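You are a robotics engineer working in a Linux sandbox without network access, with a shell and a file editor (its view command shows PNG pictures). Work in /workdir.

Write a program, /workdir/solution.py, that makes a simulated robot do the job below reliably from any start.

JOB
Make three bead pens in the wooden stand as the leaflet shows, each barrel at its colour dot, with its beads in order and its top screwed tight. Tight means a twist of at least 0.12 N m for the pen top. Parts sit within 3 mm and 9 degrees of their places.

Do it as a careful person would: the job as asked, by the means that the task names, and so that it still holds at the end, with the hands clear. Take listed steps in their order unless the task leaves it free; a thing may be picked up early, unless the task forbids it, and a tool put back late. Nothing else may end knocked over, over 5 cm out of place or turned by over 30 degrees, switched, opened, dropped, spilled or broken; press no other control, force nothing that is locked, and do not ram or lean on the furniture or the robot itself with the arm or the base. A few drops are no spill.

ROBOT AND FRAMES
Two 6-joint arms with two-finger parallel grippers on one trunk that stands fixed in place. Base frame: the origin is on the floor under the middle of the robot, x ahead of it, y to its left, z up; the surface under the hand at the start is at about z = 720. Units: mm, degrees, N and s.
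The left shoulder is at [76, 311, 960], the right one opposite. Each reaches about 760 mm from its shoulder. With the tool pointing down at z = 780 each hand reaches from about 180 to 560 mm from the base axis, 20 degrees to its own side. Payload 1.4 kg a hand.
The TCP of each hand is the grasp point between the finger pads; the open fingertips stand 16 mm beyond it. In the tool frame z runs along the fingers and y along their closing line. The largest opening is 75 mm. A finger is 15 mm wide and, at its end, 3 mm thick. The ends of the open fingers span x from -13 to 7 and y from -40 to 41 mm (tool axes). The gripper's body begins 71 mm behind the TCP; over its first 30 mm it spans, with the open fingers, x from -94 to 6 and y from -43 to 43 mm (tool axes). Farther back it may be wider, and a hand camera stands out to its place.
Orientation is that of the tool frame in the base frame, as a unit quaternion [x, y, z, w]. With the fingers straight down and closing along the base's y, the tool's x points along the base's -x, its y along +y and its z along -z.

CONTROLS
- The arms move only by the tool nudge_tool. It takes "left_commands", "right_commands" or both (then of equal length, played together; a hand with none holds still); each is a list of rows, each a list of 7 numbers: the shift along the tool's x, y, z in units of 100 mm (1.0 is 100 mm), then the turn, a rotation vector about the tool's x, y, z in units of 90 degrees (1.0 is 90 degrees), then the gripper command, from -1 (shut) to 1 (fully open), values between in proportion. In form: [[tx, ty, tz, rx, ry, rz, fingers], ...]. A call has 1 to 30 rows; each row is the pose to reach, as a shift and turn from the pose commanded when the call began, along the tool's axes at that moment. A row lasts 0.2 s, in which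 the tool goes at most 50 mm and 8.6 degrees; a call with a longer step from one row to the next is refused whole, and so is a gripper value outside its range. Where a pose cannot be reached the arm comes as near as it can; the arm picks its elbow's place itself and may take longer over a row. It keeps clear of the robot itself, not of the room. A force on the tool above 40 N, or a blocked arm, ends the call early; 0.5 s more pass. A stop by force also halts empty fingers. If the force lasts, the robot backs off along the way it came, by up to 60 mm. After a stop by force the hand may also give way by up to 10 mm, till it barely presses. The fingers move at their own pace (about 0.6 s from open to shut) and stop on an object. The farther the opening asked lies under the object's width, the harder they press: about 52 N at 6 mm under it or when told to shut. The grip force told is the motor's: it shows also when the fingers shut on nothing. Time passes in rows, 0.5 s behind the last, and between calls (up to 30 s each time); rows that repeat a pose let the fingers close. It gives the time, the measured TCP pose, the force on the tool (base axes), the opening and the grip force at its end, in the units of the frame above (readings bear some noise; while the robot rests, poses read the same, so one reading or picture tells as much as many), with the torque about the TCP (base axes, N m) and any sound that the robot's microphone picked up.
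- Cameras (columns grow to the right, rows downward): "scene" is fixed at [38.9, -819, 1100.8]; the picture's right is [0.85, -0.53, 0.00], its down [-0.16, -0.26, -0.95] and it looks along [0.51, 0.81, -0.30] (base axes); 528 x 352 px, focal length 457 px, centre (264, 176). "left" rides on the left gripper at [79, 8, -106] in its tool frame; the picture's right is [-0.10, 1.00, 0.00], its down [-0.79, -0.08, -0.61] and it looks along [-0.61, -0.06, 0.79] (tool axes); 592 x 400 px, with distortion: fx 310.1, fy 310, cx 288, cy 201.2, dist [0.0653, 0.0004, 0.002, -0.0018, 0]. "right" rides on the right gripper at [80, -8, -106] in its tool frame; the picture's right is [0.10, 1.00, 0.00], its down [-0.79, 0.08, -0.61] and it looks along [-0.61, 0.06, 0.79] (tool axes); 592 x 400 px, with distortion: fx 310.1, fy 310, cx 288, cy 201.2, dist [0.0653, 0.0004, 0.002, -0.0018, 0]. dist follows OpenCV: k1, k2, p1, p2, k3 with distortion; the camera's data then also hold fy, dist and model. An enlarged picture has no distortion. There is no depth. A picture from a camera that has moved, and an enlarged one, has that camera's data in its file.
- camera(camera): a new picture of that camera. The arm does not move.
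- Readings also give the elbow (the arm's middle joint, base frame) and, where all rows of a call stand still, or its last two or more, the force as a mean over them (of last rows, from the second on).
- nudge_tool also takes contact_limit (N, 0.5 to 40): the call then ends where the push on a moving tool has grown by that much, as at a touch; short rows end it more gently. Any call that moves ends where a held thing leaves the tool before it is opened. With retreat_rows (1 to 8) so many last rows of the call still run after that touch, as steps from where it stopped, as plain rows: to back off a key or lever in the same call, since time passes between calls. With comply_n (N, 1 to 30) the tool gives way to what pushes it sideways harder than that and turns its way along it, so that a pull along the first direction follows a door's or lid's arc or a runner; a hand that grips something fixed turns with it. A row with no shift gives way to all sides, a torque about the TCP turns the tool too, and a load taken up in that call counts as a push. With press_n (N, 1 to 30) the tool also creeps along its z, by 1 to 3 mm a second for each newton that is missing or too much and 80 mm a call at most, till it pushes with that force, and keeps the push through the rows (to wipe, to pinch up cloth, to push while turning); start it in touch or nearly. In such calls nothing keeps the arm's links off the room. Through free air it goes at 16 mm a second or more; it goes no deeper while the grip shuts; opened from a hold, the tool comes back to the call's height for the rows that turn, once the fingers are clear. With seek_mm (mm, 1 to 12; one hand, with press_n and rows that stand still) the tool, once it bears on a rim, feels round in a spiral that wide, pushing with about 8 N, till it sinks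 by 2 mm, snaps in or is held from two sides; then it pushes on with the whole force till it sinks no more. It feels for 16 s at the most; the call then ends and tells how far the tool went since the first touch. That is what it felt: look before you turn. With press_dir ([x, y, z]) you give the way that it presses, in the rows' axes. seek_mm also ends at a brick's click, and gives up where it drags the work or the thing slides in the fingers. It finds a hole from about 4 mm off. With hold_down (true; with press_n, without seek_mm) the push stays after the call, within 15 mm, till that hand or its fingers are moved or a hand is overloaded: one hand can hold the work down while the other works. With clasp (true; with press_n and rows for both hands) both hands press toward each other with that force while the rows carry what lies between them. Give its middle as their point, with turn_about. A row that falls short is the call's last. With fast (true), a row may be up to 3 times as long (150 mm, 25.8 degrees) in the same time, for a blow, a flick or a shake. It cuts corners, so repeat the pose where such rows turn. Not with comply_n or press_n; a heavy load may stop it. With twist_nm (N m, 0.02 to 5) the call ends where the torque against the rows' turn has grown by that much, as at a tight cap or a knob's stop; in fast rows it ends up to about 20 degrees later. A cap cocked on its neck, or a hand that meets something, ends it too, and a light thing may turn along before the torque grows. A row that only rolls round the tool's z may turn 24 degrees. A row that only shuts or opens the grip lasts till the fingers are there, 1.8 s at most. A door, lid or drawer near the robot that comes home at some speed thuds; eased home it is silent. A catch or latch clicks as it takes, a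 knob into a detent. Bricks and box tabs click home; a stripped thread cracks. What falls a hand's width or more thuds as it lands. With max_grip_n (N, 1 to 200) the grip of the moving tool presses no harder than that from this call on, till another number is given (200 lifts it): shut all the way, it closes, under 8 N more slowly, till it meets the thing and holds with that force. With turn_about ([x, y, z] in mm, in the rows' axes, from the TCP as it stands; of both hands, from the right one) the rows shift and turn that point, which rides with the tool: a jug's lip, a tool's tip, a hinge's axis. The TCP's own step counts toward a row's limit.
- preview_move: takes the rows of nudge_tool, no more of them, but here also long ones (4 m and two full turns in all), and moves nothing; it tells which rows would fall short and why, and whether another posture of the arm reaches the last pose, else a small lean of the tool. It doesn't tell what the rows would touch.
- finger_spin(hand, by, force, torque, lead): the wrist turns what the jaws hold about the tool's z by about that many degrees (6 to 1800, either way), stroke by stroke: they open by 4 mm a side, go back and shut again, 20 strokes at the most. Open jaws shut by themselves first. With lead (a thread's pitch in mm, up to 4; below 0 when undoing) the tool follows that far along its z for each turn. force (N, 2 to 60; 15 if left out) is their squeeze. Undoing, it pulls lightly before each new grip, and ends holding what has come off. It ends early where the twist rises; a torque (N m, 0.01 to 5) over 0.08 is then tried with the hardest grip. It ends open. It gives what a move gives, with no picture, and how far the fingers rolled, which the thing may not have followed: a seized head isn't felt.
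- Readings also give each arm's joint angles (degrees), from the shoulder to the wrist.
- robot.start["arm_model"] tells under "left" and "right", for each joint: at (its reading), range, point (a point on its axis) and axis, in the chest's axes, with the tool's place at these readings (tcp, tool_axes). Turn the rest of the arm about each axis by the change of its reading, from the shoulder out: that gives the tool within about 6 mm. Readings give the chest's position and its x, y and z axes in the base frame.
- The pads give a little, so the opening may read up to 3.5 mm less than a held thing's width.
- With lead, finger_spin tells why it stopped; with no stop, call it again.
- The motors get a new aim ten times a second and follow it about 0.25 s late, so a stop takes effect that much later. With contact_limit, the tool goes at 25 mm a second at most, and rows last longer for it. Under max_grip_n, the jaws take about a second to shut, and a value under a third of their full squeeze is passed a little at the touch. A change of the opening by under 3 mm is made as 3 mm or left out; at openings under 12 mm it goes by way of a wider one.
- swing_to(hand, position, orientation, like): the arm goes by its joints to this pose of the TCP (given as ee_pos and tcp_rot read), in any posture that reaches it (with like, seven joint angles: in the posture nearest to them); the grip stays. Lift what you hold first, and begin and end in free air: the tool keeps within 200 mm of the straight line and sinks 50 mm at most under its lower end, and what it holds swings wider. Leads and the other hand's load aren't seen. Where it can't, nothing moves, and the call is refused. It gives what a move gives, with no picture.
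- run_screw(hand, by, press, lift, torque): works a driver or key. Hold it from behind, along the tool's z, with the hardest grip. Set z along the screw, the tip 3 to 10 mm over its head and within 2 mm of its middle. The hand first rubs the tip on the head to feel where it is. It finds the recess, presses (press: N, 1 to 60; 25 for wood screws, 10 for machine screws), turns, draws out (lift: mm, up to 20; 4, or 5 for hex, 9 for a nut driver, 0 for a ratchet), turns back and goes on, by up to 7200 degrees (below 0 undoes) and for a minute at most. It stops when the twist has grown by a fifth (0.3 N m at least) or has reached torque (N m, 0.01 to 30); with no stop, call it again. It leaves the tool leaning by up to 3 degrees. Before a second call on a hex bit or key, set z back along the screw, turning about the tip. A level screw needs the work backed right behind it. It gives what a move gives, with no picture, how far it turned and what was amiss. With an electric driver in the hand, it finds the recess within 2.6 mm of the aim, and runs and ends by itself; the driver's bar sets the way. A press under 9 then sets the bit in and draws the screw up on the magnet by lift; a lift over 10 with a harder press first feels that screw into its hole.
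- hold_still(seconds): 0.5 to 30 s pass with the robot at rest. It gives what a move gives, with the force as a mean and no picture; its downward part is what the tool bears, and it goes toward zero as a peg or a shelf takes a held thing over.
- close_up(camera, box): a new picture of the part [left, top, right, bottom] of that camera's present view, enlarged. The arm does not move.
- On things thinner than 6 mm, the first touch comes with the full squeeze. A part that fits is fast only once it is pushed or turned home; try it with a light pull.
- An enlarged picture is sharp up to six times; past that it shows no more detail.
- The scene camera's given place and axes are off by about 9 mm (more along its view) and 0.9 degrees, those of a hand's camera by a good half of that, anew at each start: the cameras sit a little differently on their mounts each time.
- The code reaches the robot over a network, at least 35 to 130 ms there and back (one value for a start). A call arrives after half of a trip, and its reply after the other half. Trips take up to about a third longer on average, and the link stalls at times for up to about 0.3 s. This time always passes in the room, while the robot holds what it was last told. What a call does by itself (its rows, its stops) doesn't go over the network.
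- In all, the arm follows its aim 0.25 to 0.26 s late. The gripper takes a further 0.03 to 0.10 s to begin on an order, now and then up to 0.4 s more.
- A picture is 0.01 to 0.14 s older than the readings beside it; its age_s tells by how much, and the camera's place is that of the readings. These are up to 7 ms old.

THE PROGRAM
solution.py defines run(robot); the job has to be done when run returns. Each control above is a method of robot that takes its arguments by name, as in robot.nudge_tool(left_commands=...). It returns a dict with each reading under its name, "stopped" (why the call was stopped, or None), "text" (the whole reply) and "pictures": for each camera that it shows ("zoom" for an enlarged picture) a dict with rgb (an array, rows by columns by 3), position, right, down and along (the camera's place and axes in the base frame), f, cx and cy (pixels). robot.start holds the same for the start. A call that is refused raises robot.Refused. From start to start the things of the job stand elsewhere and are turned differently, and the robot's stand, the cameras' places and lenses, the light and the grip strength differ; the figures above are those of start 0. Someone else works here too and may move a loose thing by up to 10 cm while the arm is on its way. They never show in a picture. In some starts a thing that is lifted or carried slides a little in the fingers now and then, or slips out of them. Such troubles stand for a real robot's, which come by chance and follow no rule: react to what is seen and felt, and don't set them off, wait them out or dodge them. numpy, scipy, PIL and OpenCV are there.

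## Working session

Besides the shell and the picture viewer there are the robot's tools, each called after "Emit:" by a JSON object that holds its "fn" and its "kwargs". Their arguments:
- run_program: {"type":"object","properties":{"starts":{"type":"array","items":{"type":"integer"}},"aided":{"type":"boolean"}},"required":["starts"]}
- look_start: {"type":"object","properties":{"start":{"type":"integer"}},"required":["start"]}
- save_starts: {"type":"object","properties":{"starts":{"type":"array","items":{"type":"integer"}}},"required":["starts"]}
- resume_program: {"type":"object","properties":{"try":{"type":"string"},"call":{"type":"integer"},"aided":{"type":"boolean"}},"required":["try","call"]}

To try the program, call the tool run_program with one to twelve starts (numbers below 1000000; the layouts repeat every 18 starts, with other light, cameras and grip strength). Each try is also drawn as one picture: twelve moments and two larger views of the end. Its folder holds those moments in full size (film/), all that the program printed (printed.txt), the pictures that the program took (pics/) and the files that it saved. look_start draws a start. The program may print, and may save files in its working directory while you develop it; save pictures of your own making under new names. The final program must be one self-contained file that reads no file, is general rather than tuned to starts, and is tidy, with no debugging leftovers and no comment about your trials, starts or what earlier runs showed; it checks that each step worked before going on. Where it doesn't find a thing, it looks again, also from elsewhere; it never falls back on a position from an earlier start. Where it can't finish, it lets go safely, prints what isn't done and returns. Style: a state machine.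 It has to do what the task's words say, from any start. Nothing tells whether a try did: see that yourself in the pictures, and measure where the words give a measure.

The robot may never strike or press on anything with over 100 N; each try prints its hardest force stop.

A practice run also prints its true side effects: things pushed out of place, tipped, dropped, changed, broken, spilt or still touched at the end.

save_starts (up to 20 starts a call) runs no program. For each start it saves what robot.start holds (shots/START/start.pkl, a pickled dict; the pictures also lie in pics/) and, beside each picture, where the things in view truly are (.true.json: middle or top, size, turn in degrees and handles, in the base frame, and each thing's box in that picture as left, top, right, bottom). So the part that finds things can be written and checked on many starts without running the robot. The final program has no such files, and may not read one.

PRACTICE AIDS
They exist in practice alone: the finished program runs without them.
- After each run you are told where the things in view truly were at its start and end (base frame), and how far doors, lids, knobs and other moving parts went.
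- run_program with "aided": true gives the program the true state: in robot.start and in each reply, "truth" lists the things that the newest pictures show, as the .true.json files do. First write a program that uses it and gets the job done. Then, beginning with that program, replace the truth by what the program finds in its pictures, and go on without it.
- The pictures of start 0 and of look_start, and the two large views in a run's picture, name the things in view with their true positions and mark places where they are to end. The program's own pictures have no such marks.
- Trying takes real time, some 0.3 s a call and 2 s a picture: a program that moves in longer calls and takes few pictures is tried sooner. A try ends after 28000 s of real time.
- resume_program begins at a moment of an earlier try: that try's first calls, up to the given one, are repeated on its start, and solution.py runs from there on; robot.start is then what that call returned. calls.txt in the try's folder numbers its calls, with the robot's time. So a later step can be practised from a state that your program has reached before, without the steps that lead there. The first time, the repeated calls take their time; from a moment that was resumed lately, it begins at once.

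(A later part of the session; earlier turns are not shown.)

```bash
cd /workdir; grep -n "^def \|^class \|^    def " src/[5-8]*.py | head -200
```

```text
src/50_room.py:5:class Part:
src/50_room.py:15:    def centre(self):
src/50_room.py:19:    def shape(self):
src/50_room.py:23:    def upright(self):
src/50_room.py:27:    def rest(self):
src/50_room.py:33:    def suits(self, yaw):
src/50_room.py:39:class Pen:
src/50_room.py:51:    def due(self):
src/50_room.py:56:    def neck(self):
src/50_room.py:60:    def tip(self):
src/50_room.py:64:    def waist(self):
src/50_room.py:68:    def crown(self):
src/50_room.py:72:    def filled(self, count):
src/50_room.py:76:    def middle(self, layer):
src/50_room.py:79:    def hulls(self, layer):
src/50_room.py:86:def finger_points(opening):
src/50_room.py:93:def hand_balls():
src/50_room.py:102:def body(arm, q, opening, load=(), shift=np.zeros(3)):
src/50_room.py:116:def true_body(arm, q, opening, load=()):
src/50_room.py:121:def apart(still, moving):
src/50_room.py:128:def box_distance(points, low, high):
src/50_room.py:133:class Room:
src/50_room.py:136:    def __init__(self, arms):
src/50_room.py:143:    def other(self, arm):
src/50_room.py:146:    def align(self):
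src/50_room.py:151:    def on_board(self, points):
src/50_room.py:154:    def local(self, points):
src/50_room.py:157:    def off_mat(self, points):
src/50_room.py:161:    def floor(self, points):
src/50_room.py:164:    def gaps(self, points, ignore=()):
src/50_room.py:182:    def clearance(self, arm, q, opening, ignore=(), load=(), hands_gap=20.0):
src/50_room.py:197:    def postures(arm, p, rot):
src/50_room.py:204:    def way_to(self, arm, p, yaw, tilt, load=(), hands_gap=20.0, least=4.0):
src/50_room.py:233:    def hidden(self, eye, target, ignore):
src/50_room.py:238:    def viewpoints(self, arm, target, yaw, tilt, distance, ignore=(), sway=(40, 20, 70)):
src/55_grips.py:9:class Grip:
src/55_grips.py:21:    def rot(self):
src/55_grips.py:25:def jaws_for(shape):
src/55_grips.py:29:def pinch_points(rise, tilts):
src/55_grips.py:37:def pinch_poses(room, part, yaws, tilts):
src/55_grips.py:49:def grips(room, arm, part, tilts, yaws=None):
src/55_grips.py:72:def stretch(q):
src/55_grips.py:77:def threading_yaws(room, arm, pen, tilts):
src/55_grips.py:88:def best_grip(room, part, pen):
src/55_grips.py:99:def moving_grip(room, part):
src/55_grips.py:122:def plan_grip(room, part, pen):
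src/55_grips.py:128:def free_spot(room, held, pen):
src/55_grips.py:161:def barrel_grip(room, barrel, pen):
src/55_grips.py:180:class Stance:
src/55_grips.py:190:    def point(self):
src/55_grips.py:194:def standoff(pen, yaw):
src/55_grips.py:199:def stances(room, pen):
src/60_survey.py:11:class Scout:
src/60_survey.py:14:    def __init__(self, robot):
src/60_survey.py:24:    def travel(self, arm, p, yaw, tilt, **margins):
src/60_survey.py:36:    def park(self, arm):
src/60_survey.py:41:    def face(self, arm, target, yaw, tilt, distance, **wishes):
src/60_survey.py:51:    def azimuth(self, arm, point):
src/60_survey.py:56:    def measure_fingers(self, arm):
src/60_survey.py:64:    def find_stand(self):
src/60_survey.py:84:    def sweep(self, arm, stations):
src/60_survey.py:95:    def survey(self):
src/60_survey.py:106:    def calibrate(self, views):
src/60_survey.py:134:    def resting(self, seen):
src/60_survey.py:141:    def group(self, seen, apart):
src/60_survey.py:153:    def mark(self, group, leeway):
src/60_survey.py:162:    def list_barrels(self, views):
src/60_survey.py:173:    def find_barrel(self, colour):
src/60_survey.py:183:    def find_pens(self):
src/60_survey.py:202:    def listed(self, kind):
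src/60_survey.py:205:    def missing(self, kind):
src/60_survey.py:209:    def nearer_arm(self, point):
src/60_survey.py:212:    def follow_leads(self, kind):
src/60_survey.py:227:    def study(self, kind, at):
src/60_survey.py:254:    def enter(self, sightings, rise, axis):
src/60_survey.py:260:    def surroundings(self, at, tilt=0):
src/60_survey.py:269:    def search(self, kind, views):
src/60_survey.py:273:    def look_near(self, kind, last_seen):
src/60_survey.py:281:    def look_everywhere(self, kind):
src/60_survey.py:289:    def confirm(self, part, view):
src/70_work.py:5:class Held:
src/70_work.py:15:    def __post_init__(self):
src/70_work.py:19:    def shifted(self):
src/70_work.py:23:    def bore(self):
src/70_work.py:28:    def skin(self):
src/70_work.py:33:    def load(self):
src/70_work.py:40:    def lost(self):
src/70_work.py:44:    def upright_tilt(self):
src/70_work.py:48:    def lowest(self, tilt):
src/70_work.py:55:class Sight:
src/70_work.py:62:    def target(self):
src/70_work.py:67:class Worker(Scout):
src/70_work.py:70:    def __init__(self, robot):
src/70_work.py:76:    def reach_for(self, part, grip):
src/70_work.py:82:    def straddle(self, part, grip):
src/70_work.py:115:    def take(self, part, grip):
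src/70_work.py:131:    def check_hold(self):
src/70_work.py:135:    def let_go(self, arm, shape):
src/70_work.py:140:    def set_down(self, pen):
src/70_work.py:160:    def take_barrel(self, barrel, grip):
src/70_work.py:189:    def measure_barrel(self, pen):
src/70_work.py:209:    def seat(self, pen, swing):
src/70_work.py:234:    def put_back(self):
src/70_work.py:245:    def leave_barrel(self):
src/70_work.py:253:    def watch(self, arm, target, yaw, pen, swing):
src/70_work.py:259:    def rod_planes(self, pen, view, tip, cover, reach):
src/70_work.py:281:    def find_held(self, own, side):
src/70_work.py:306:    def measure(self, pen, sight):
src/70_work.py:327:    def line_up(self, pen, rot, sight):
src/70_work.py:340:    def lower(self, sight):
src/70_work.py:348:    def check_on(self, pen, sight):
src/70_work.py:355:    def lifts_pen(self, pen, sight):
src/70_work.py:365:    def thread(self, pen, swing):
src/70_work.py:390:    def shows_layer(view, pen, layer):
src/70_work.py:402:    def has_layer(self, pen, layer, watcher=None):
src/70_work.py:416:    def barrel_from_side(self, pen, stance):
src/70_work.py:430:    def hold_barrel(self, pen, stance, deeper):
src/70_work.py:448:    def check_barrel(pen, width):
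src/70_work.py:452:    def find_top(self, pen, stance):
src/70_work.py:473:    def stroke(self, stance, centre, bias, opening):
src/70_work.py:486:    def tighten(self, pen, stance):
src/70_work.py:507:    def leave_pen(self, stance):
src/80_job.py:7:class Job(Worker):
src/80_job.py:10:    def __init__(self, robot):
src/80_job.py:18:    def run(self):
src/80_job.py:33:    def time(self):
src/80_job.py:37:    def setbacks(self):
src/80_job.py:41:    def in_turn(self, *choices):
src/80_job.py:45:    def look_round(self):
src/80_job.py:49:    def choose(self):
src/80_job.py:64:    def search_table(self):
src/80_job.py:71:    def look_again(self):
src/80_job.py:77:    def fetch_barrel(self):
src/80_job.py:86:    def fetch(self):
src/80_job.py:105:    def move(self):
src/80_job.py:111:    def place(self):
src/80_job.py:121:    def check(self):
src/80_job.py:130:    def screw(self):
src/80_job.py:143:    def leave(self):
src/80_job.py:151:    def recover(self):
src/80_job.py:167:    def inspect(self):
src/80_job.py:175:    def resume(self):
src/80_job.py:185:    def give_up(self):
src/80_job.py:194:    def finish(self):
src/80_job.py:208:def run(robot):
```

```bash
cd /workdir; sed -n 385,517p src/70_work.py; cat src/80_job.py
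```

```text
        arm.grip(jaws_for(shape) + 2)
        self.held = None
        arm.shift(30 * UP - 15 * level(yaw))

    @staticmethod
    def shows_layer(view, pen, layer):
        """Whether a view shows the part of a layer in its place; the barrel is layer -1."""
        if layer < 0:
            return barrel_near(view, pen.colour, pen.neck, 11) is not None
        shape, colour = KINDS[LEAFLET[pen.colour][layer]]
        patch = Patch(view, pen.middle(layer), (24, 36), 5.0)
        place, _ = fit_pair(patch, pen.hulls(layer), 11)
        shift, score, _ = fit_outline(patch, patch.room(place), shape, 1.5)
        gap = colour_gap(body_colour(patch, place + shift, 0.4 * shape.width), colour)
        dbg('check', LEAFLET[pen.colour][layer], score, place, 'gap', gap)
        return score > 0.38 and gap < 0.45

    def has_layer(self, pen, layer, watcher=None):
        """Looks for the part of a layer on its pen: with a camera that is watching, and then from elsewhere."""
        middle = pen.filled(max(layer, 0))
        if watcher and self.shows_layer(watcher.look(3.5, at=middle), pen, layer):
            return True
        for swing, arm in itertools.product((-40, 10), self.arms):
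            self.park(self.room.other(arm))
            if self.face(arm, middle, self.azimuth(arm, middle) + swing * arm.sign, 45, 220, ignore=[pen]):
                if self.shows_layer(arm.look(3.5, at=middle), pen, layer):
                    return True
        return False

    # ---- screwing

    def barrel_from_side(self, pen, stance):
        """The upright plane in which the other hand sees a pen's barrel, as against the holding hand's fingers."""
        arm, middle = stance.holder, pen.neck - 20 * UP - 10 * level(stance.yaw)
        if not self.face(stance.turner, middle, stance.yaw + 70 * arm.sign, 45, 250, ignore=[pen], sway=(35, 20, 70)):
            return []
        view, (p, rot) = stance.turner.look(3.2, at=middle), arm.pose()
        patch = Patch(view, p + rot @ HEEL, (34, 34), 5.0)
        found, fingers, _ = fingers_near(patch, p, rot, arm.width, rim(patch.flat(pen.hulls(0)[1])))
        neck = barrel_near(view, pen.colour, pen.neck + patch.room(found) - patch.point, 12)
        dbg('  side', fingers, found, neck and neck.score, neck and Patch(view, pen.neck).flat(view.at + 200 * view.ray(neck.pixel)))
        if fingers < 0.45 or not neck:
            return []
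        return moved(view.planes(neck.pixel)[:1], patch.point - patch.room(found))

    def hold_barrel(self, pen, stance, deeper):
        """Grips a pen's barrel between the stand and its first bead."""
        arm, rot = stance.holder, attitude(stance.yaw, HOLD_TILT)
        arm.opening = 30
        self.travel(arm, *standoff(pen, stance.yaw))
        view = arm.look(3, at=pen.neck - 10 * UP)
        neck = barrel_near(view, pen.colour, pen.neck, 14)
        if not neck:
            raise Trouble("the %s barrel is not to be seen" % pen.colour)
        shift = meeting(view.planes(neck.pixel) + self.barrel_from_side(pen, stance), pen.neck, (4, 4, 4)) - pen.neck
        waist = pen.waist + np.r_[shift[:2], np.clip(shift[2], -6, 1)] + deeper * level(stance.yaw)
        arm.go((waist + 4 * UP - rot @ HOLD_POINT, stance.yaw, HOLD_TILT), pace=5)
        arm.settle(waist, rot, HOLD_POINT, across=0.8, along=1.2)
        arm.grip(0, max_grip_n=200)
        dbg('holder', 'shift', turn(UP, -stance.yaw) @ shift, 'own', turn(UP, -stance.yaw) @ (meeting(view.planes(neck.pixel), pen.neck, (4, 4, 4)) - pen.neck), arm.locate(HOLD_POINT) - waist, arm.width, arm.squeeze, arm.force)
        self.check_barrel(pen, arm.width)

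    @staticmethod
    def check_barrel(pen, width):
        if not 7.5 < width < 10.5:
            raise Trouble("the fingers do not hold the %s barrel" % pen.colour)

    def find_top(self, pen, stance):
        """Where the top's middle is, as seen from the ends and the middle of the turning hand's stroke."""
        arm, planes, above = stance.turner, [], pen.crown + 22 * UP
        arm.opening = TURN_OPENING
        start = above - attitude(stance.last, stance.tilt) @ stance.point
        self.travel(arm, start, stance.last, stance.tilt, hands_gap=0)
        arm.wary = True
        for yaw in (stance.last, stance.first, (stance.first + stance.last) / 2):
            arm.pivot(above, stance.point, yaw, stance.tilt)
            view = arm.look(3.5, at=pen.crown)
            patch = Patch(view, pen.crown, (24, 24), 5.0)
            shift, score, _ = fit_outline(patch, pen.crown, CAP, 11)
            dbg('  top', score, shift)
            if score > 0.48:
                planes += view.planes(patch.pixel(shift))
        if len(planes) < 4:
            raise Trouble("the top of the %s pen is not to be seen" % pen.colour)
        centre = meeting(planes, pen.crown, (4, 4, 2))
        dbg('  centre', centre - pen.crown, [round(n @ (centre - at), 1) for n, at in planes])
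        return centre

    def stroke(self, stance, centre, bias, opening):
        """Turns the open hand back round a top, and then on at this opening; gives the turn and its last twist."""
        arm = stance.turner
        stance.first = arm.pivot(centre + bias, stance.point, stance.first, stance.tilt, opening=TURN_OPENING)
        bias += 0.5 * np.clip(centre - arm.locate(stance.point), -3, 3)
        arm.settle(centre, attitude(stance.first, stance.tilt), stance.point, across=2.0, along=1.6, tries=6)
        if stance.first - stance.last < 18 or np.linalg.norm(centre - arm.locate(stance.point)) > 5:
            raise Trouble("the %s hand has no room to turn" % arm.side)
        start = arm.yaw
        stance.last = arm.pivot(centre, stance.point, stance.last, stance.tilt, opening=opening, max_grip_n=200)
        dbg('stroke', arm.locate(stance.point) - centre, '%.0f M %.2f w %.1f' % (wrap(start - arm.yaw), arm.twist(centre), arm.width), arm.force, stance.first, stance.last, [l[:80] for l in arm.reply['text'].split('\n') if not l.startswith(('left','right','chest','time'))])
        return wrap(start - arm.yaw), arm.twist(centre)

    def tighten(self, pen, stance):
        """Turns a top stroke by stroke, until it has time and again taken more than the twist asked for."""
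        arm, bias, limit = stance.turner, np.zeros(3), max(MOST_TURN, pen.turned + 400)
        centre = self.find_top(pen, stance)
        arm.hover(centre, attitude(arm.yaw, stance.tilt), stance.point, 0, 1.5, 2.0)
        idle = np.mean([self.stroke(stance, centre, bias, TURN_OPENING)[1] for _ in range(3)])
        while pen.excess < EXCESS:
            if pen.turned > limit:
                raise Trouble("the top of the %s pen does not get tight" % pen.colour)
            if pen.excess > 0:
                stance.first = min(stance.first, stance.last + SHORT_STROKE)
            turned, twist = self.stroke(stance, centre, bias, 0)
            self.check_barrel(pen, arm.reply[stance.holder.side + "_grip_width"])
            if abs(arm.width - CAP.width + 1) > 2:
                raise Trouble("the fingers did not stay on the top of the %s pen" % pen.colour)
            pen.turned, pen.twist = pen.turned + max(turned, 10), twist - idle
            pen.excess = max(pen.excess + np.clip(pen.twist - TIGHT, -0.03, 0.05), 0)
            if pen.excess == 0:
                centre = centre - THREAD_PITCH * turned / 360 * UP
        pen.tight = True

    def leave_pen(self, stance):
        """Takes both hands off a pen."""
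        turner, holder = stance.turner, stance.holder
        if turner.wary:
            turner.grip(TURN_OPENING)
            turner.shift(40 * UP)
            turner.wary = False
        holder.grip(24)
        holder.shift(6 * UP - 24 * level(holder.yaw), pace=6)
        for arm in (turner, holder):
            self.park(arm)

# ---------------------------------------------------------------- the job, as a state machine

MOST_SETBACKS = 10


class Job(Worker):
    """Each state is a method that returns the next state; any trouble leads to the state recover."""

    def __init__(self, robot):
        super().__init__(robot)
        self.faults = (Trouble, robot.Refused, ValueError, cv2.error)
        self.pen = self.kind = self.part = self.stance = None
        self.last_seen = self.failed = None
        self.tally = Counter()
        self.given_up = []

    def run(self):
        state = self.look_round
        while state:
            try:
                dbg('STATE', state.__name__, self.pen and self.pen.colour, self.kind, max(arm.reply['time_s'] for arm in self.arms))
                HOOK(self, state)
                state = state()
            except self.faults as trouble:
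                print("Trouble at %.0f s: %s" % (self.time, trouble))
                dbg('TROUBLE', trouble)
                self.failed = state.__name__
                self.tally[self.pen, self.kind] += 1
                state = self.recover if self.setbacks < MOST_SETBACKS + 4 else self.finish

    @property
    def time(self):
        return max(arm.reply["time_s"] for arm in self.arms)

    @property
    def setbacks(self):
        """How often the present step has been held up."""
        return self.tally[self.pen, self.kind]

    def in_turn(self, *choices):
        """The first choice at first, and the next one after each setback."""
        return choices[self.setbacks % len(choices)]

    def look_round(self):
        self.survey()
        return self.choose

    def choose(self):
        """Goes by the leaflet: the barrels, the beads layer by layer, the tops, and then the screwing."""
        pens = [pen for pen in self.room.pens if not pen.tight and pen not in self.given_up]
        if not pens:
            return self.finish
        self.pen = min(pens, key=lambda pen: pen.seated + pen.layers)
        self.kind = self.pen.due
        if self.setbacks >= MOST_SETBACKS:
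            return self.give_up
        if self.kind is None:
            return self.screw
        if self.kind == "barrel":
            return self.fetch_barrel
        return self.fetch if self.listed(self.kind) else self.search_table

    def search_table(self):
        """Looks all over the table for a part of the kind that is due."""
        if not self.look_everywhere(self.kind):
            self.tally[self.pen, self.kind] += 3
            raise Trouble("no %s part is to be found" % self.kind)
        return self.fetch

    def look_again(self):
        """Finds out what has become of a bead or top that is no longer where it was listed."""
        self.room.parts = [part for part in self.room.parts if part is not self.part]
        self.look_near(self.kind, self.last_seen)
        return self.choose

    def fetch_barrel(self):
        self.part = self.find_barrel(self.pen.colour)
        grip = barrel_grip(self.room, self.part, self.pen)
        if not grip:
            raise Trouble("the %s barrel is out of reach" % self.pen.colour)
        self.park(self.room.other(grip.arm))
        self.take_barrel(self.part, grip)
        return self.place

    def fetch(self):
        """Takes the handiest part of the kind that is due; one that lies badly is first moved."""
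        plans = [(plan_grip(self.room, part, self.pen), part) for part in self.listed(self.kind)]
        grip, self.part = min(plans, key=lambda plan: plan[0].cost if plan[0] else np.inf)
        self.last_seen = self.part.centre
        for again in (False, True):
            if grip is None:
                raise Trouble("the %s part is out of reach" % self.kind)
            dbg('grip', self.kind, grip.direct, grip.arm.side, self.part.centre, grip.yaw, grip.tilt, grip.last_tilt, grip.cost)
            self.room.tried.append(grip)
            self.park(self.room.other(grip.arm))
            self.confirm(self.part, self.reach_for(self.part, grip))
            if again or self.part.suits(grip.yaw):
                break
            self.room.tried.pop()
            grip = plan_grip(self.room, self.part, self.pen)
        self.take(self.part, grip)
        return self.place if grip.direct else self.move

    def move(self):
        """Puts the held part down where it can be taken better."""
        self.last_seen = self.set_down(self.pen)
        self.tally[self.pen, self.kind] += 1
        return self.look_again

    def place(self):
        self.last_seen = self.pen.socket.at
        self.held.tries += 1
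        self.park(self.room.other(self.held.arm))
        if self.kind == "barrel":
            self.seat(self.pen, self.in_turn(105, 75, 125, 55))
        else:
            self.thread(self.pen, self.in_turn(58, 58, 70, 48))
        return self.check

    def check(self):
        """Looks whether the part has come to its place."""
        pen = self.pen
        if not self.has_layer(pen, pen.layers if pen.seated else -1, self.watcher):
            raise Trouble("the %s part is not on the %s pen" % (self.kind, pen.colour))
        pen.layers += pen.seated
        pen.seated = True
        return self.choose

    def screw(self):
        for arm in self.arms:
            arm.opening = 30
            self.park(arm)
        choices = stances(self.room, self.pen)
        if not choices:
            raise Trouble("the hands cannot both reach the %s pen" % self.pen.colour)
        self.stance = stance = self.in_turn(*choices[:4])
        dbg('stance', stance.holder.side, stance.yaw, stance.tilt, stance.first, stance.last)
        self.hold_barrel(self.pen, stance, self.in_turn(2.0, 0.5, 3.5))
        self.tighten(self.pen, stance)
        return self.leave

    def leave(self):
        stance, self.stance = self.stance, None
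        self.leave_pen(stance)
        if self.pen.tight and not self.has_layer(self.pen, 4):
            self.pen.tight = False
            raise Trouble("the %s pen does not stand complete" % self.pen.colour)
        return self.choose if self.pen.tight else self.inspect

    def recover(self):
        """Takes the hands away from the work, and decides how to go on."""
        if self.pen is None:
            return self.look_round
        if self.stance:
            return self.leave
        if self.held:
            self.held.arm.rise(25, pace=5)
            if self.held.lost:
                self.last_seen, self.held = self.held.arm.pose()[0], None
                if np.linalg.norm(self.last_seen - self.pen.tip) < 60:
                    return self.check
        if self.failed in ("check", "leave") or (self.failed == "place" and self.setbacks > 1):
            return self.inspect
        return self.resume

    def inspect(self):
        """Looks whether the stand has been moved, or the pen has lost its last part."""
        self.find_pens()
        if self.pen.layers and not self.has_layer(self.pen, self.pen.layers - 1):
            self.pen.layers -= 1
            self.pen.turned = self.pen.excess = 0.0
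        return self.resume

    def resume(self):
        """Tries the step again, with a new grip if the old one is in doubt."""
        held = self.held
        if not held:
            return self.look_again if self.kind in KINDS and self.failed != "search_table" else self.choose
        if self.setbacks >= MOST_SETBACKS:
            return self.give_up
        sound = held.grip.direct and held.tries < 2 and not held.shifted and self.kind == self.pen.due
        return self.place if held.part.barrel or sound else self.move

    def give_up(self):
        """Leaves a pen unfinished, with nothing in the hands, and goes on with the others."""
        if self.held and self.held.part.barrel:
            self.put_back()
        elif self.held:
            self.set_down(self.pen)
        self.given_up.append(self.pen)
        return self.choose

    def finish(self):
        for arm in self.arms:
            try:
                self.park(arm)
            except self.faults:
                print("The %s hand could not be taken home." % arm.side)
        done = {pen.colour: pen for pen in self.room.pens if pen.tight}
        for colour in LEAFLET:
            if pen := done.get(colour):
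                print("Done: the %s pen; its top took %.2f N m after %.0f degrees." % (colour, pen.twist, pen.turned))
            else:
                print("Not done: the %s pen." % colour)


def run(robot):
    Job(robot).run()
```

```bash
cd /workdir; cat src/00_head.py; sed -n 175,229p src/55_grips.py
```

```text
"""Makes three bead pens in the wooden stand, in the order of the leaflet.

The hand cameras survey the table and calibrate the arms on what they see. One
hand then carries each part while the other watches from the side, and at last
one hand holds each barrel while the other screws its top tight. The class Job,
at the end, is the state machine.

Units are mm and degrees, in the robot's base frame.
"""
import itertools
import re
from collections import Counter
from dataclasses import dataclass, field
from functools import cached_property

import cv2
import numpy as np
from scipy.spatial import cKDTree
from scipy.spatial.transform import Rotation

UP = np.array([0.0, 0.0, 1.0])


class Trouble(Exception):
    """A step did not work; the state machine decides what follows."""


def unit(v):
    return v / np.linalg.norm(v, axis=-1, keepdims=True)


def wrap(angle, period=360.0):
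    return (angle + period / 2) % period - period / 2


def heading(v):
    return np.degrees(np.arctan2(v[..., 1], v[..., 0]))


def level(angle):
    """The level unit vector with this heading."""
    a = np.radians(angle)
    return np.stack([np.cos(a), np.sin(a), np.zeros_like(a)], axis=-1)


def turn(axis, angle):
    """Rotation matrices about one unit axis, for one angle or many."""
    x, y, z = axis
    cross = np.array([[0, -z, y], [z, 0, -x], [-y, x, 0]])
    a = np.radians(np.asarray(angle, float))[..., None, None]
    return np.eye(3) + np.sin(a) * cross + (1 - np.cos(a)) * (cross @ cross)


def spin(rotvec):
    return Rotation.from_rotvec(rotvec, degrees=True).as_matrix()


def rotvec(matrix):
    return Rotation.from_matrix(matrix).as_rotvec(degrees=True)


def frame(axis):
    """The least turn that takes the upright to this axis."""
    hinge = np.cross(UP, axis) + [1e-9, 0, 0]
    return turn(unit(hinge), np.degrees(np.arccos(np.clip(axis[2], -1, 1))))


def circle(radius, z=0.0, count=24, start=0.0):
    return radius * level(start + np.arange(count) * 360 / count) + z * UP


def attitude(yaw, tilt):
    """Tool axes with level jaws and the fingers leaning from straight down toward the heading yaw."""
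    return turn(UP, yaw) @ turn((0, -1, 0), tilt) @ np.diag([-1.0, 1.0, -1.0])


def yaw_and_tilt(axes):
    yaw = heading(axes[:, 1]) - 90
    return wrap(yaw), np.degrees(np.arctan2(axes[:, 2] @ level(yaw), -axes[2, 2]))

            found.append(Grip(arm, barrel.mark.at - BARREL_GRIP * UP, yaw, tilt, cost, tilt, last_yaw))
    return min((grip for grip in found if np.isfinite(grip.cost)), key=lambda grip: grip.cost, default=None)


@dataclass
class Stance:
    """How one hand holds a barrel still while the other turns the top from one heading to another."""
    holder: Arm
    yaw: float
    turner: Arm
    tilt: float
    first: float
    last: float

    @property
    def point(self):
        return pinch_points(TURN_RISE, self.tilt)


def standoff(pen, yaw):
    """The pose from which a hand with this heading goes round a pen's barrel."""
    return pen.waist + 6 * UP - 24 * level(yaw) - attitude(yaw, HOLD_TILT) @ HOLD_POINT, yaw, HOLD_TILT


def stances(room, pen):
    """For each way to hold a pen's barrel the best way to screw its top, the best first."""
    found = []
    for holder in room.arms:
        turner = room.other(holder)
        yaws = -holder.sign * np.arange(-30, 101, 10.0)
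        rot = attitude(yaws, HOLD_TILT)
        q, cost = room.postures(holder, pen.waist - rot @ HOLD_POINT, rot)
        gaps = room.clearance(holder, q, 24, [pen], hands_gap=-np.inf)
        cost = cost + stretch(q) + np.where(gaps > 3, np.maximum(8 - gaps, 0), np.inf)
        sweep, tilts = np.arange(-130, 131, 10.0), np.arange(0, 61, 5.0)
        rot = attitude(*np.meshgrid(sweep, tilts))
        reach = (rot @ pinch_points(TURN_RISE, tilts)[:, None, :, None])[..., 0]
        turning, strain = room.postures(turner, pen.crown - reach, rot)
        strain += stretch(turning) + np.maximum(14 - room.clearance(turner, turning, 22, [pen], hands_gap=-np.inf), 0)
        usable = strain < 12
        for k in np.flatnonzero(np.isfinite(cost)):
            if room.way_to(holder, *standoff(pen, yaws[k]), least=6.0) is None:
                continue
            gaps, own = np.full(strain.shape, -np.inf), []
            gaps[usable] = np.minimum(*(apart(model(holder, q[k], 10), model(turner, turning[usable], 22)).min(-1)
                                        for model in (body, true_body)))
            costs = strain + (np.maximum(12 - gaps, 0) / 3) ** 2 + cost[k] + tilts[:, None] / 30
            for count in range(4, 11):
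                total = np.lib.stride_tricks.sliding_window_view(costs, count, 1).max(-1) - 4 * np.log((count - 1) / 9)
                row, column = np.unravel_index(total.argmin(), total.shape)
                own.append((total[row, column], tilts[row], sweep[column + count - 1], sweep[column]))
            total, *stroke = min(own)
            found.append((total, Stance(holder, yaws[k], turner, *stroke)))
    dbg('merit', np.array(sorted(m for m, _ in found)))
    return [stance for total, stance in sorted(found, key=lambda pair: pair[0]) if total < 30]
```

```bash
cd /workdir; cat src/10_arm.py
```

```text
# ---------------------------------------------------------------- arms

JOINTS = [0, 1, 3, 4, 5, 6]
BACKLASH = np.array([0.15, 0.04, 0.03, 0.03, 0.07, 0.05])
FRICTION_LAG = np.array([0.40, 1.20, 0.70, 0.85, 0.70, 0.70])
PULSE_LIMIT = np.array([0.0, 0.55, 0.45, 0.55, 0.55, 0.55])
FULL_OPENING = 75.0
STRETCHED = 68.0


class Chain:
    """Kinematics of one arm; every method takes one set of joint angles or many."""

    def __init__(self, model, chest, chest_axes):
        self.zero = np.array(model["at"])[JOINTS]
        self.limits = np.array(model["range"])[JOINTS]
        self.points = chest + np.array(model["point"])[JOINTS] @ chest_axes
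        self.axes = unit(np.array(model["axis"])[JOINTS] @ chest_axes)
        self.tcp = chest + np.array(model["tcp"]) @ chest_axes
        self.tool = Rotation.from_matrix((np.array(model["tool_axes"]) @ chest_axes).T).as_matrix()
        self.base = self.points[0] * [1, 1, 0]

    def links(self, q):
        rot, shift = np.broadcast_to(np.eye(3), q.shape[:-1] + (3, 3)), 0.0
        axes, points = [], []
        for j in range(6):
            axes.append(rot @ self.axes[j])
            points.append(rot @ self.points[j] + shift)
            rot = rot @ turn(self.axes[j], q[..., j] - self.zero[j])
            shift = points[j] - rot @ self.points[j]
        return rot @ self.tcp + shift, rot @ self.tool, np.stack(axes, -2), np.stack(points, -2)

    def pose(self, q):
        return self.links(q)[:2]

    def jacobian(self, q, point=np.zeros(3)):
        """Shift (mm) of a point of the tool and turn (degrees) of the tool per degree of each joint."""
        p, rot, axes, points = self.links(q)
        arms = (p + rot @ point)[..., None, :] - points
        return np.concatenate([np.radians(np.cross(axes, arms)), axes], -1).swapaxes(-1, -2)

    def load(self, q):
        """Rough torque of gravity on each joint, N m."""
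        p, rot, axes, points = self.links(q)
        masses = [(1, 1.2, points[..., 1:3, :].mean(-2)), (2, 1.0, points[..., 2:4, :].mean(-2)),
                  (3, 0.45, points[..., 4, :]), (5, 1.0, p + rot @ [-35.0, 0.0, -110.0])]
        return sum((np.arange(6) <= last) * (axes * np.cross(at[..., None, :] - points, -UP)).sum(-1) * kg
                   for last, kg, at in masses) * 9.81e-3

    def solve(self, p, rot):
        """Elbow-up joint angles for tool poses, and by how much they miss."""
        p, rot = np.asarray(p, float), np.asarray(rot, float)
        shape = np.broadcast_shapes(p.shape[:-1], rot.shape[:-2])
        q = np.broadcast_to([0.0, 25.0, 95.0, 30.0, 90.0, 0.0], shape + (6,)).copy()
        q[..., 0] = self.axes[0, 2] * heading(p - 120 * rot[..., 2] - self.base)
        weight = np.array([1, 1, 1, 4, 4, 4.0])
        for _ in range(40):
            at, axes = self.pose(q)
            twist = rotvec((rot @ axes.swapaxes(-1, -2)).reshape(-1, 3, 3)).reshape(shape + (3,))
            miss = np.concatenate([p - at, twist], -1) * weight
            if np.abs(miss).max() < 0.01:
                break
            jac = self.jacobian(q) * weight[:, None]
            normal = jac.swapaxes(-1, -2) @ jac + 0.02 * np.eye(6)
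            step = np.linalg.solve(normal, jac.swapaxes(-1, -2) @ miss[..., None])[..., 0]
            step *= 25 / np.maximum(np.abs(step).max(-1, keepdims=True), 25)
            q = np.clip(q + step, self.limits[:, 0], self.limits[:, 1])
        return q, np.linalg.norm(miss, axis=-1)


class Arm:
    """One arm with its gripper, driven joint by joint so that friction and sag can be made up for.

    q are the joint readings, aim the commanded joint angles, and errors the
    calibrated differences between the readings and the true arm. A wary arm
    asks before each move how far the robot would let it go.
    """

    # Joint offsets, joint flex, tool shift, camera shift, camera turn.
    USUAL_ERRORS = np.r_[np.zeros(6), 0, 0.04, 0.04, 0.3, 0.3, 0, np.zeros(9)]
    ERROR_SPREAD = np.r_[[0.7, 0.8, 1.0, 2.0, 2.0, 2.5], [1e-3, 0.05, 0.05, 0.4, 0.6, 1e-3],
                         [0.8] * 3, [6.0] * 3, [0.8] * 3]

    def __init__(self, robot, side):
        self.robot, self.side = robot, side
        self.sign = 1 if side == "left" else -1
        start = robot.start
        self.chain = Chain(start["arm_model"][side], np.array(start["chest position"]),
                           np.array(start["chest axes"]))
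        picture, tool = start["pictures"][side], Rotation.from_quat(start[side + "_tcp_rot"]).as_matrix()
        self.lens = {key: picture[key] for key in ("f", "cx", "cy")}
        self.frame_size = np.array(picture["rgb"].shape[1::-1])
        self.mount_at = tool.T @ (picture["position"] - np.array(start[side + "_ee_pos"]))
        self.mount_axes = tool.T @ camera_axes(picture)
        self.white = np.array([205.0, 197.0, 185.0])
        self.errors = self.USUAL_ERRORS.copy()
        self.lag = np.array([-FRICTION_LAG, FRICTION_LAG])
        self.kick = np.zeros((2, 6))
        self.slack = np.zeros(6)
        self.q = self.chain.zero.copy()
        self.aim = self.q.copy()
        self.in_step = self.creeping = self.wary = False
        self.read(start)
        self.opening = self.width

    # ---- readings

    def read(self, reply):
        self.reply = reply
        self.width = reply[self.side + "_grip_width"]
        self.force = np.array(reply[self.side + "_force"])
        self.torque = np.array(reply[self.side + "_ft_torque"])
        angles = np.array(reply[self.side + "_joint angles"])[JOINTS]
        axes = Rotation.from_quat(reply[self.side + "_tcp_rot"]).as_matrix()
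        self.note(self.fit_joints(angles, np.array(reply[self.side + "_ee_pos"]), axes))

    def fit_joints(self, angles, p, axes, leeway=0.04):
        """The joint angles that agree best with their own readings and with that of the tool's pose."""
        at, rot = self.chain.pose(angles)
        design = np.vstack([self.chain.jacobian(angles) / 0.06, np.eye(6) / leeway])
        miss = np.r_[p - at, rotvec(axes @ rot.T), np.zeros(6)] / 0.06
        return angles + np.linalg.lstsq(design, miss, rcond=None)[0]

    def note(self, q):
        self.slack = np.clip(self.slack + q - self.q, -BACKLASH, BACKLASH)
        self.q = q

    def bend(self, q, errors=None):
        errors = self.errors if errors is None else errors
        return errors[:6] + errors[6:12] * self.chain.load(q)

    def true_pose(self, q, errors=None):
        errors = self.errors if errors is None else errors
        p, rot = self.chain.pose(q + self.bend(q, errors))
        return p + rot @ errors[12:15], rot

    def camera_pose(self, q, errors=None):
        errors = self.errors if errors is None else errors
        p, rot = self.true_pose(q, errors)
        return p + rot @ (self.mount_at + errors[15:18]), rot @ self.mount_axes @ spin(errors[18:21])

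    def pose(self):
        return self.true_pose(self.q - self.slack)

    @property
    def yaw(self):
        return yaw_and_tilt(self.pose()[1])[0]

    def locate(self, point):
        p, rot = self.pose()
        return p + rot @ point

    def joints_for(self, p, rot):
        q, miss = self.chain.solve(p - rot @ self.errors[12:15], rot)
        return q - self.bend(q), miss

    # ---- commands

    def rows(self, aims):
        p0, rot0 = self.chain.pose(self.aim)
        p, rot = self.chain.pose(np.asarray(aims))
        jaws = np.full(len(p), np.clip(2 * self.opening / FULL_OPENING - 1, -1, 1))
        return np.c_[(p - p0) @ rot0 / 100, rotvec(rot0.T @ rot) / 90, jaws].tolist()

    def resync(self):
        """Makes the commanded pose known; where the robot refuses that, it is a guess until the next time."""
        self.aim = self.q + self.lag.mean(0)
        p, rot = self.chain.pose(self.aim)
        try:
            self.read(self.robot.swing_to(hand=self.side, position=p.tolist(),
                                          orientation=Rotation.from_matrix(rot).as_quat().tolist(),
                                          like=np.insert(self.aim, 2, 0).tolist()))
            self.in_step = True
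        except self.robot.Refused:
            self.in_step = False

    def allowed(self, aims):
        """How many of these aims the robot would reach before it holds the arm back."""
        text = self.robot.preview_move(**{self.side + "_commands": self.rows(aims)})["text"]
        short = re.search(r"fall short: row (\d+)", text)
        return int(short[1]) - 1 if short else len(aims)

    def play(self, aims, **options):
        """Runs the joint aims as rows; tells whether all of them were reached."""
        aims = np.clip(aims, self.chain.limits[:, 0] + 0.2, self.chain.limits[:, 1] - 0.2)
        rows, last = [], self.aim
        for aim in aims:
            (p0, p1), (rot0, rot1) = self.chain.pose(np.array([last, aim]))
            count = int(max(np.linalg.norm(p1 - p0) / 45, np.linalg.norm(rotvec(rot0.T @ rot1)) / 7.8)) + 1
            rows += [last + (aim - last) * k / count for k in range(1, count + 1)]
            last = aim
        for first in range(0, len(rows), 30):
            batch = rows[first:first + 30]
            count = self.allowed(batch) if self.wary else len(batch)
            whole = count == len(batch)
            if not whole:
                batch = batch[:min(count, 28)] + [([self.aim] + batch)[count]] * 2
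            reply = self.robot.nudge_tool(**{self.side + "_commands": self.rows(batch)}, **options)
            self.aim = batch[-1]
            self.read(reply)
            if reply["stopped"] or "out of reach" in reply["text"]:
                self.resync()
                return False
            if not whole:
                return False
        return True

    def rest(self):
        """Lets the arm come to rest after a longer move, and reads where it has got to."""
        if self.creeping:
            self.read(self.robot.hold_still(seconds=0.5))
            self.creeping = False

    def follow(self, path, opening=None, **options):
        """Follows a joint path, leading each joint by its friction lag; the fingers go to opening first."""
        aims, at, way = [], self.q.copy(), np.zeros(6)
        if opening is not None:
            self.opening, aims = opening, [self.resting_aim()] * 2
        for q in path:
            moves = np.abs(q - at) > 0.2
            way = np.where(moves, np.sign(q - at), way)
            at = np.where(moves, q, at)
            aims.append(q + self.lead(way))
        before, self.creeping = self.q, True
        if not self.play(aims + [aims[-1]] * 2, **options):
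            return False
        for j in np.flatnonzero(way):
            if len(path) < 3 or abs(path[-1][j] - path[-3][j]) > 0.3:
                if abs(self.q[j] - before[j]) > 0.3:
                    self.learn(j, way[j], self.aim[j] - self.q[j], 0.4)
                    self.slack[j] = way[j] * BACKLASH[j]
        return True

    def lead(self, way):
        return self.lag.mean(0) + way * (self.lag[1] - self.lag[0]) / 2

    def learn(self, j, way, lag, rate):
        change = rate * np.clip(lag - self.lag[int(way > 0), j], -0.8, 0.8)
        self.lag[int(way > 0), j] += change
        self.lag[int(way < 0), j] += change / 2
        middle, half = self.lag[:, j].mean(), np.ptp(self.lag[:, j]) / 2
        self.lag[:, j] = middle + np.array([-1, 1]) * np.clip(half, 0.5 * FRICTION_LAG[j], 1.7 * FRICTION_LAG[j])

    def resting_aim(self):
        """The nearest aim at which no joint is about to slip."""
        middle, half = self.lag.mean(0), (self.lag[1] - self.lag[0]) / 2
        return self.q + middle + np.clip(self.aim - self.q - middle, -0.3 * half, 0.3 * half)

    def trim(self, step):
        """Turns joints by small steps: a short pulse makes a stuck joint slip only a little."""
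        way, before = np.sign(step), self.q
        side = (way > 0).astype(int), np.arange(6)
        rest, edge = self.resting_aim(), self.q + self.lead(way)
        large = np.abs(step) > PULSE_LIMIT
        small = (way != 0) & ~large
        pulse = rest + (edge + way * self.kick[side] + step - rest) / 0.62
        held = np.where(large, edge + step - 0.08 * way * FRICTION_LAG, rest)
        after = np.where(large, edge + step - 0.4 * way * FRICTION_LAG, rest + step / 2)
        aims = [held] * (3 * large.any()) + [np.where(small, pulse, held), after, after]
        if not self.play(aims):
            return False
        moved = (self.q - before) * way
        for j in np.flatnonzero(large):
            self.learn(j, way[j], held[j] - self.q[j], 0.5)
        short = np.where(moved < 0.04, 0.18, np.clip(0.6 * (np.abs(step) - moved), -0.25, 0.1))
        self.kick[side] = np.clip(self.kick[side] + small * short, -0.6, 0.8)
        for j in np.flatnonzero((way == 0) & (np.abs(self.q - before) > 0.12)):
            self.lag[:, j] -= np.clip(self.q[j] - before[j], -0.25, 0.25)
        return True

    def settle(self, goal, axes, point=np.zeros(3), way=UP, across=0.6, along=1.0, tries=14):
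        """Brings a point of the tool to goal, within one tolerance along way and one across it."""
        scale = np.eye(6) / 2.5
        scale[:3, :3] = np.outer(way, way) / along + (np.eye(3) - np.outer(way, way)) / across
        effort = np.array([5.0, 2.5, 2.5, 0.8, 0.6, 1.0])
        least = np.array([0.25, 0.08, 0.12, 0.04, 0.04, 0.4])
        for _ in range(tries):
            p, rot = self.pose()
            miss = scale @ np.r_[goal - p - rot @ point, rotvec(axes @ rot.T)]
            rise = miss[:3] @ way
            if max(np.linalg.norm(miss[:3] - rise * way), abs(rise), np.abs(miss[3:]).max() / 1.3) < 1:
                return True
            jac = scale @ self.chain.jacobian(self.q, point)
            free = np.ones(6, bool)
            while True:
                step = np.linalg.solve((jac * free).T @ (jac * free) + np.diag(0.1 * effort ** 2),
                                       (jac * free).T @ miss)
                worth = np.where(free, np.abs(step) / least, np.inf)
                if worth.min() > 1 or free.sum() == 1:
                    break
                free[worth.argmin()] = False
            if not self.trim(step + np.sign(step) * BACKLASH - free * self.slack):
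                return False
        return False

    def descent(self, point, q, plumb):
        """The joint steps that lower a point of the tool by 1 mm.

        The shoulder alone does it, so that no other joint slips, unless the way is to be plumb.
        """
        jac, step = self.chain.jacobian(q, point), np.zeros(6)
        if plumb and q[2] > STRETCHED:
            step[1:4] = np.linalg.lstsq(jac[:, 1:4], -np.eye(6)[2], rcond=None)[0]
        else:
            step[1] = -1 / jac[2, 1]
        return step

    def arc(self, point, q, plumb=False):
        """How a point of the tool moves in a dip by 1 mm."""
        return self.chain.jacobian(q, point)[:3] @ self.descent(point, q, plumb)

    def dip(self, depth, point, pace=2.5, again=False, plumb=False):
        """Lowers a point of the tool; tells how far it went."""
        step, height = depth * self.descent(point, self.q, plumb), self.locate(point)[2]
        edge = np.where(step != 0, self.q + self.lead(np.sign(step)), self.resting_aim())
        if self.q[2] < STRETCHED:
            edge[2] = self.q[2] - 0.25 * np.sign(depth)
        edge = self.aim if again else edge
        shares = np.linspace(0, 1, int(abs(depth) / pace) + 2)[1:]
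        self.play([edge + share * step for share in np.r_[shares, 1.0]])
        return height - self.locate(point)[2]

    def hover(self, goal, rot, point, height, across, along=2.5, plumb=False):
        """Brings a point of the tool to where a dip by height will take it to goal."""
        arc = self.arc(point, self.joints_for(goal - rot @ point, rot)[0], plumb)
        gate = goal - height * arc
        if np.linalg.norm(self.locate(point) - gate) > 8:
            self.go((gate - rot @ point, *yaw_and_tilt(rot)), pace=6)
        return self.settle(gate, rot, point, unit(arc), across, along)

    def sink(self, depth, point, patience=3):
        """Dips by depth (below zero: rises) even if the shoulder starts late; tells how far it went that way."""
        way = np.sign(depth)
        gone = way * self.dip(depth, point, pace=2.0)
        while gone < abs(depth) - 0.8 and patience:
            step = way * self.dip(3.0 * way, point, again=True)
            gone, patience = gone + step, patience - (step < 1.2)
        return gone

    def touch_down(self, point, z, plumb):
        """Sinks a point of the tool to a height, and on from there until something stops it."""
        self.dip(max(self.locate(point)[2] - z, 0.5), point, pace=2.0, plumb=plumb)
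        stalls = 0
        while stalls < (1 if self.force[2] > 3.5 else 3) and self.locate(point)[2] > z - 12:
            stalls = stalls + 1 if self.dip(3.0, point, again=True, plumb=plumb) < 1.2 else 0

    def route(self, stops, pace=25.0):
        """Joint path through (position, yaw, tilt) stops, curving round the arm's base, and its misses."""
        def polar(p, yaw, tilt):
            out = p - self.chain.base
            return np.array([np.hypot(*out[:2]), heading(out), p[2], wrap(yaw - heading(out)), tilt])

        p, rot = self.pose()
        last, knots = polar(p, *yaw_and_tilt(rot)), []
        for stop in stops:
            knot = polar(*stop)
            change = knot - last
            length = np.linalg.norm([change[0], np.radians(change[1]) * knot[0], change[2]])
            count = int(max(length / pace, np.hypot(change[1] + change[3], change[4]) / 5.5)) + 1
            knots += [last + change * k / count for k in range(1, count + 1)]
            last = knot
        radius, azimuth, z, yaw, tilt = np.array(knots).T
        points = self.chain.base + radius[:, None] * level(azimuth) + z[:, None] * UP
        return self.joints_for(points, attitude(azimuth + yaw, tilt))

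    def go(self, *stops, pace=25.0, **options):
        return self.follow(self.route(stops, pace)[0], **options)

    def shift(self, step, pace=10.0):
        p, rot = self.pose()
        return self.go((p + step, *yaw_and_tilt(rot)), pace=pace)

    def rise(self, height, pace=10.0):
        """Lifts the hand, and draws it forward where the plate is in its way."""
        return self.shift([np.clip(BEFORE_PLATE - self.pose()[0][0], 0, height), 0, height], pace)

    def pivot(self, centre, point, yaw, tilt, **options):
        """Turns the tool about the upright through centre, where a point of it stays; gives how far it may turn."""
        start = self.yaw
        sweep = wrap(yaw - start)
        rot = attitude(start + np.linspace(0, sweep, int(abs(sweep) / 7) + 2)[1:], tilt)
        whole = self.follow(self.joints_for(centre - rot @ point, rot)[0], **options)
        return yaw if whole else self.yaw - 3 * np.sign(sweep)

    def grip(self, opening, **options):
        self.opening = opening
        return self.play([self.resting_aim()] * 3, **options)

    def twist(self, centre):
        """The torque on the tool about the upright through centre, N m."""
        return self.torque[2] + np.cross(self.pose()[0] - centre, self.force)[2] / 1000

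    # ---- pictures

    def look(self, zoom=1.0, at=None, centre=None):
        """A picture without distortion, enlarged round a point of the room or a pixel of the full view."""
        self.rest()
        half = self.frame_size / zoom / 2
        if at is not None:
            p, axes = self.camera_pose(self.q - self.slack)
            local = (at - p) @ axes
            centre = [self.lens["cx"], self.lens["cy"]] + self.lens["f"] * local[:2] / max(local[2], 1.0)
        centre = np.clip(half if centre is None else centre, half, self.frame_size - half)
        box = np.rint(np.r_[centre - half, centre + half]).astype(int).tolist()
        picture = self.robot.close_up(camera=self.side, box=box)["pictures"]["zoom"]
        rot = camera_axes(picture) @ self.mount_axes.T
        crept = self.fit_joints(self.q, picture["position"] - rot @ self.mount_at, rot, 0.5)
        if np.abs(crept - self.q).max() > 0.1:
            self.note(crept)
        return View(self, self.q - self.slack, picture)


def camera_axes(picture):
    return Rotation.from_matrix(np.c_[picture["right"], picture["down"], picture["along"]]).as_matrix()
```

```bash
cd /workdir; cat runs/045_start141/printed.txt; ls runs/045_start141
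```

```text
Trouble at 282 s: the white part is not where it was
Trouble at 1682 s: the top of the pink pen does not get tight
Trouble at 1908 s: the left hand has no room to turn
Trouble at 2010 s: the left hand has no room to turn
Trouble at 2087 s: the top of the teal pen is not to be seen
Trouble at 2162 s: the top of the teal pen is not to be seen
Trouble at 2262 s: the left hand has no room to turn
Trouble at 2375 s: the right hand has no room to turn
Trouble at 2458 s: the fingers do not hold the teal barrel
Trouble at 2503 s: the teal barrel is not to be seen
Trouble at 2752 s: the left hand has no room to turn
Done: the pink pen; its top took 0.19 N m after 2556 degrees.
Done: the teal pen; its top took 0.49 N m after 140 degrees.
Done: the purple pen; its top took 0.17 N m after 1581 degrees.
calls.txt
film
film.png
pics
printed.txt
solution.py
```

```bash
cd /workdir; for d in runs/*; do s=${d##*start}; if [ $((s % 18)) -eq 15 ]; then echo "== $d"; grep -h "Trouble\|Done\|Not done" $d/printed.txt | tail -8; fi; done 2>/dev/null | tail -60; sed -n 1,4p src/70_work.py; grep -n "TIGHT\|EXCESS\|MOST_TURN\|SHORT_STROKE\|TURN_OPENING\|TURN_RISE\|HOLD_TILT\|HOLD_POINT" src/*.py | head -20
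```

```text
== runs/011_start15
== runs/012_start15
== runs/017_start15
== runs/024_start15
== runs/025_start15
    raise Trouble("no clear way for the %s arm" % arm.side)
<run_path>.Trouble: no clear way for the left arm
== runs/026_start15
== runs/033_start33
== runs/035_start51
Trouble: the teal barrel is not where it was
Trouble: the teal barrel cannot be taken
Trouble: the teal barrel cannot be taken
Trouble: the teal barrel cannot be taken
Trouble: the teal barrel cannot be taken
Trouble: the teal barrel cannot be taken
Trouble: the teal barrel cannot be taken
Trouble: the white part does not go on the pink pen
== runs/038_start69
Trouble: the red part did not come between the fingers
Trouble: the top part is not on the pink pen
Trouble: the top part does not go on the purple pen
Trouble: the top of the teal pen is not to be seen
Trouble: the top of the teal pen is not to be seen
== runs/039_start87
Trouble: the top part did not come between the fingers
Trouble: the fingers did not close on the top of the pink pen
Trouble: the fingers did not close on the top of the pink pen
Trouble: the fingers did not close on the top of the pink pen
Trouble: the fingers did not close on the top of the pink pen
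Trouble: the fingers did not close on the top of the pink pen
Trouble: the right hand has no room to turn
Trouble: the fingers did not close on the top of the teal pen
== runs/041_start123
Trouble: the purple part does not go on the purple pen
Trouble: the black part does not come over the rod of the purple pen
Trouble: the left hand has no room to turn
Trouble: the right hand has no room to turn
== runs/045_start141
Trouble at 2262 s: the left hand has no room to turn
Trouble at 2375 s: the right hand has no room to turn
Trouble at 2458 s: the fingers do not hold the teal barrel
Trouble at 2503 s: the teal barrel is not to be seen
Trouble at 2752 s: the left hand has no room to turn
Done: the pink pen; its top took 0.19 N m after 2556 degrees.
Done: the teal pen; its top took 0.49 N m after 140 degrees.
Done: the purple pen; its top took 0.17 N m after 1581 degrees.

# ---------------------------------------------------------------- the steps of the work

@dataclass
src/05_things.py:113:HOLD_POINT = np.array([1.0, 0.0, 12.0])
src/05_things.py:114:HOLD_TILT = 71.0
src/05_things.py:118:TURN_RISE = 5.0
src/05_things.py:119:TURN_OPENING = 21.0
src/05_things.py:122:TIGHT = 0.12
src/05_things.py:123:EXCESS = 0.13
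src/05_things.py:127:MOST_TURN = 2400.0
src/05_things.py:128:SHORT_STROKE = 45.0
src/55_grips.py:191:        return pinch_points(TURN_RISE, self.tilt)
src/55_grips.py:196:    return pen.waist + 6 * UP - 24 * level(yaw) - attitude(yaw, HOLD_TILT) @ HOLD_POINT, yaw, HOLD_TILT
src/55_grips.py:205:        rot = attitude(yaws, HOLD_TILT)
src/55_grips.py:206:        q, cost = room.postures(holder, pen.waist - rot @ HOLD_POINT, rot)
src/55_grips.py:211:        reach = (rot @ pinch_points(TURN_RISE, tilts)[:, None, :, None])[..., 0]
src/70_work.py:432:        arm, rot = stance.holder, attitude(stance.yaw, HOLD_TILT)
src/70_work.py:441:        arm.go((waist + 4 * UP - rot @ HOLD_POINT, stance.yaw, HOLD_TILT), pace=5)
src/70_work.py:442:        arm.settle(waist, rot, HOLD_POINT, across=0.8, along=1.2)
src/70_work.py:444:        dbg('holder', 'shift', turn(UP, -stance.yaw) @ shift, 'own', turn(UP, -stance.yaw) @ (meeting(view.planes(neck.pixel), pen.neck, (4, 4, 4)) - pen.neck), arm.locate(HOLD_POINT) - waist, arm.width, arm.squeeze, arm.force)
src/70_work.py:455:        arm.opening = TURN_OPENING
src/70_work.py:476:        stance.first = arm.pivot(centre + bias, stance.point, stance.first, stance.tilt, opening=TURN_OPENING)
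src/70_work.py:488:        arm, bias, limit = stance.turner, np.zeros(3), max(MOST_TURN, pen.turned + 400)
```

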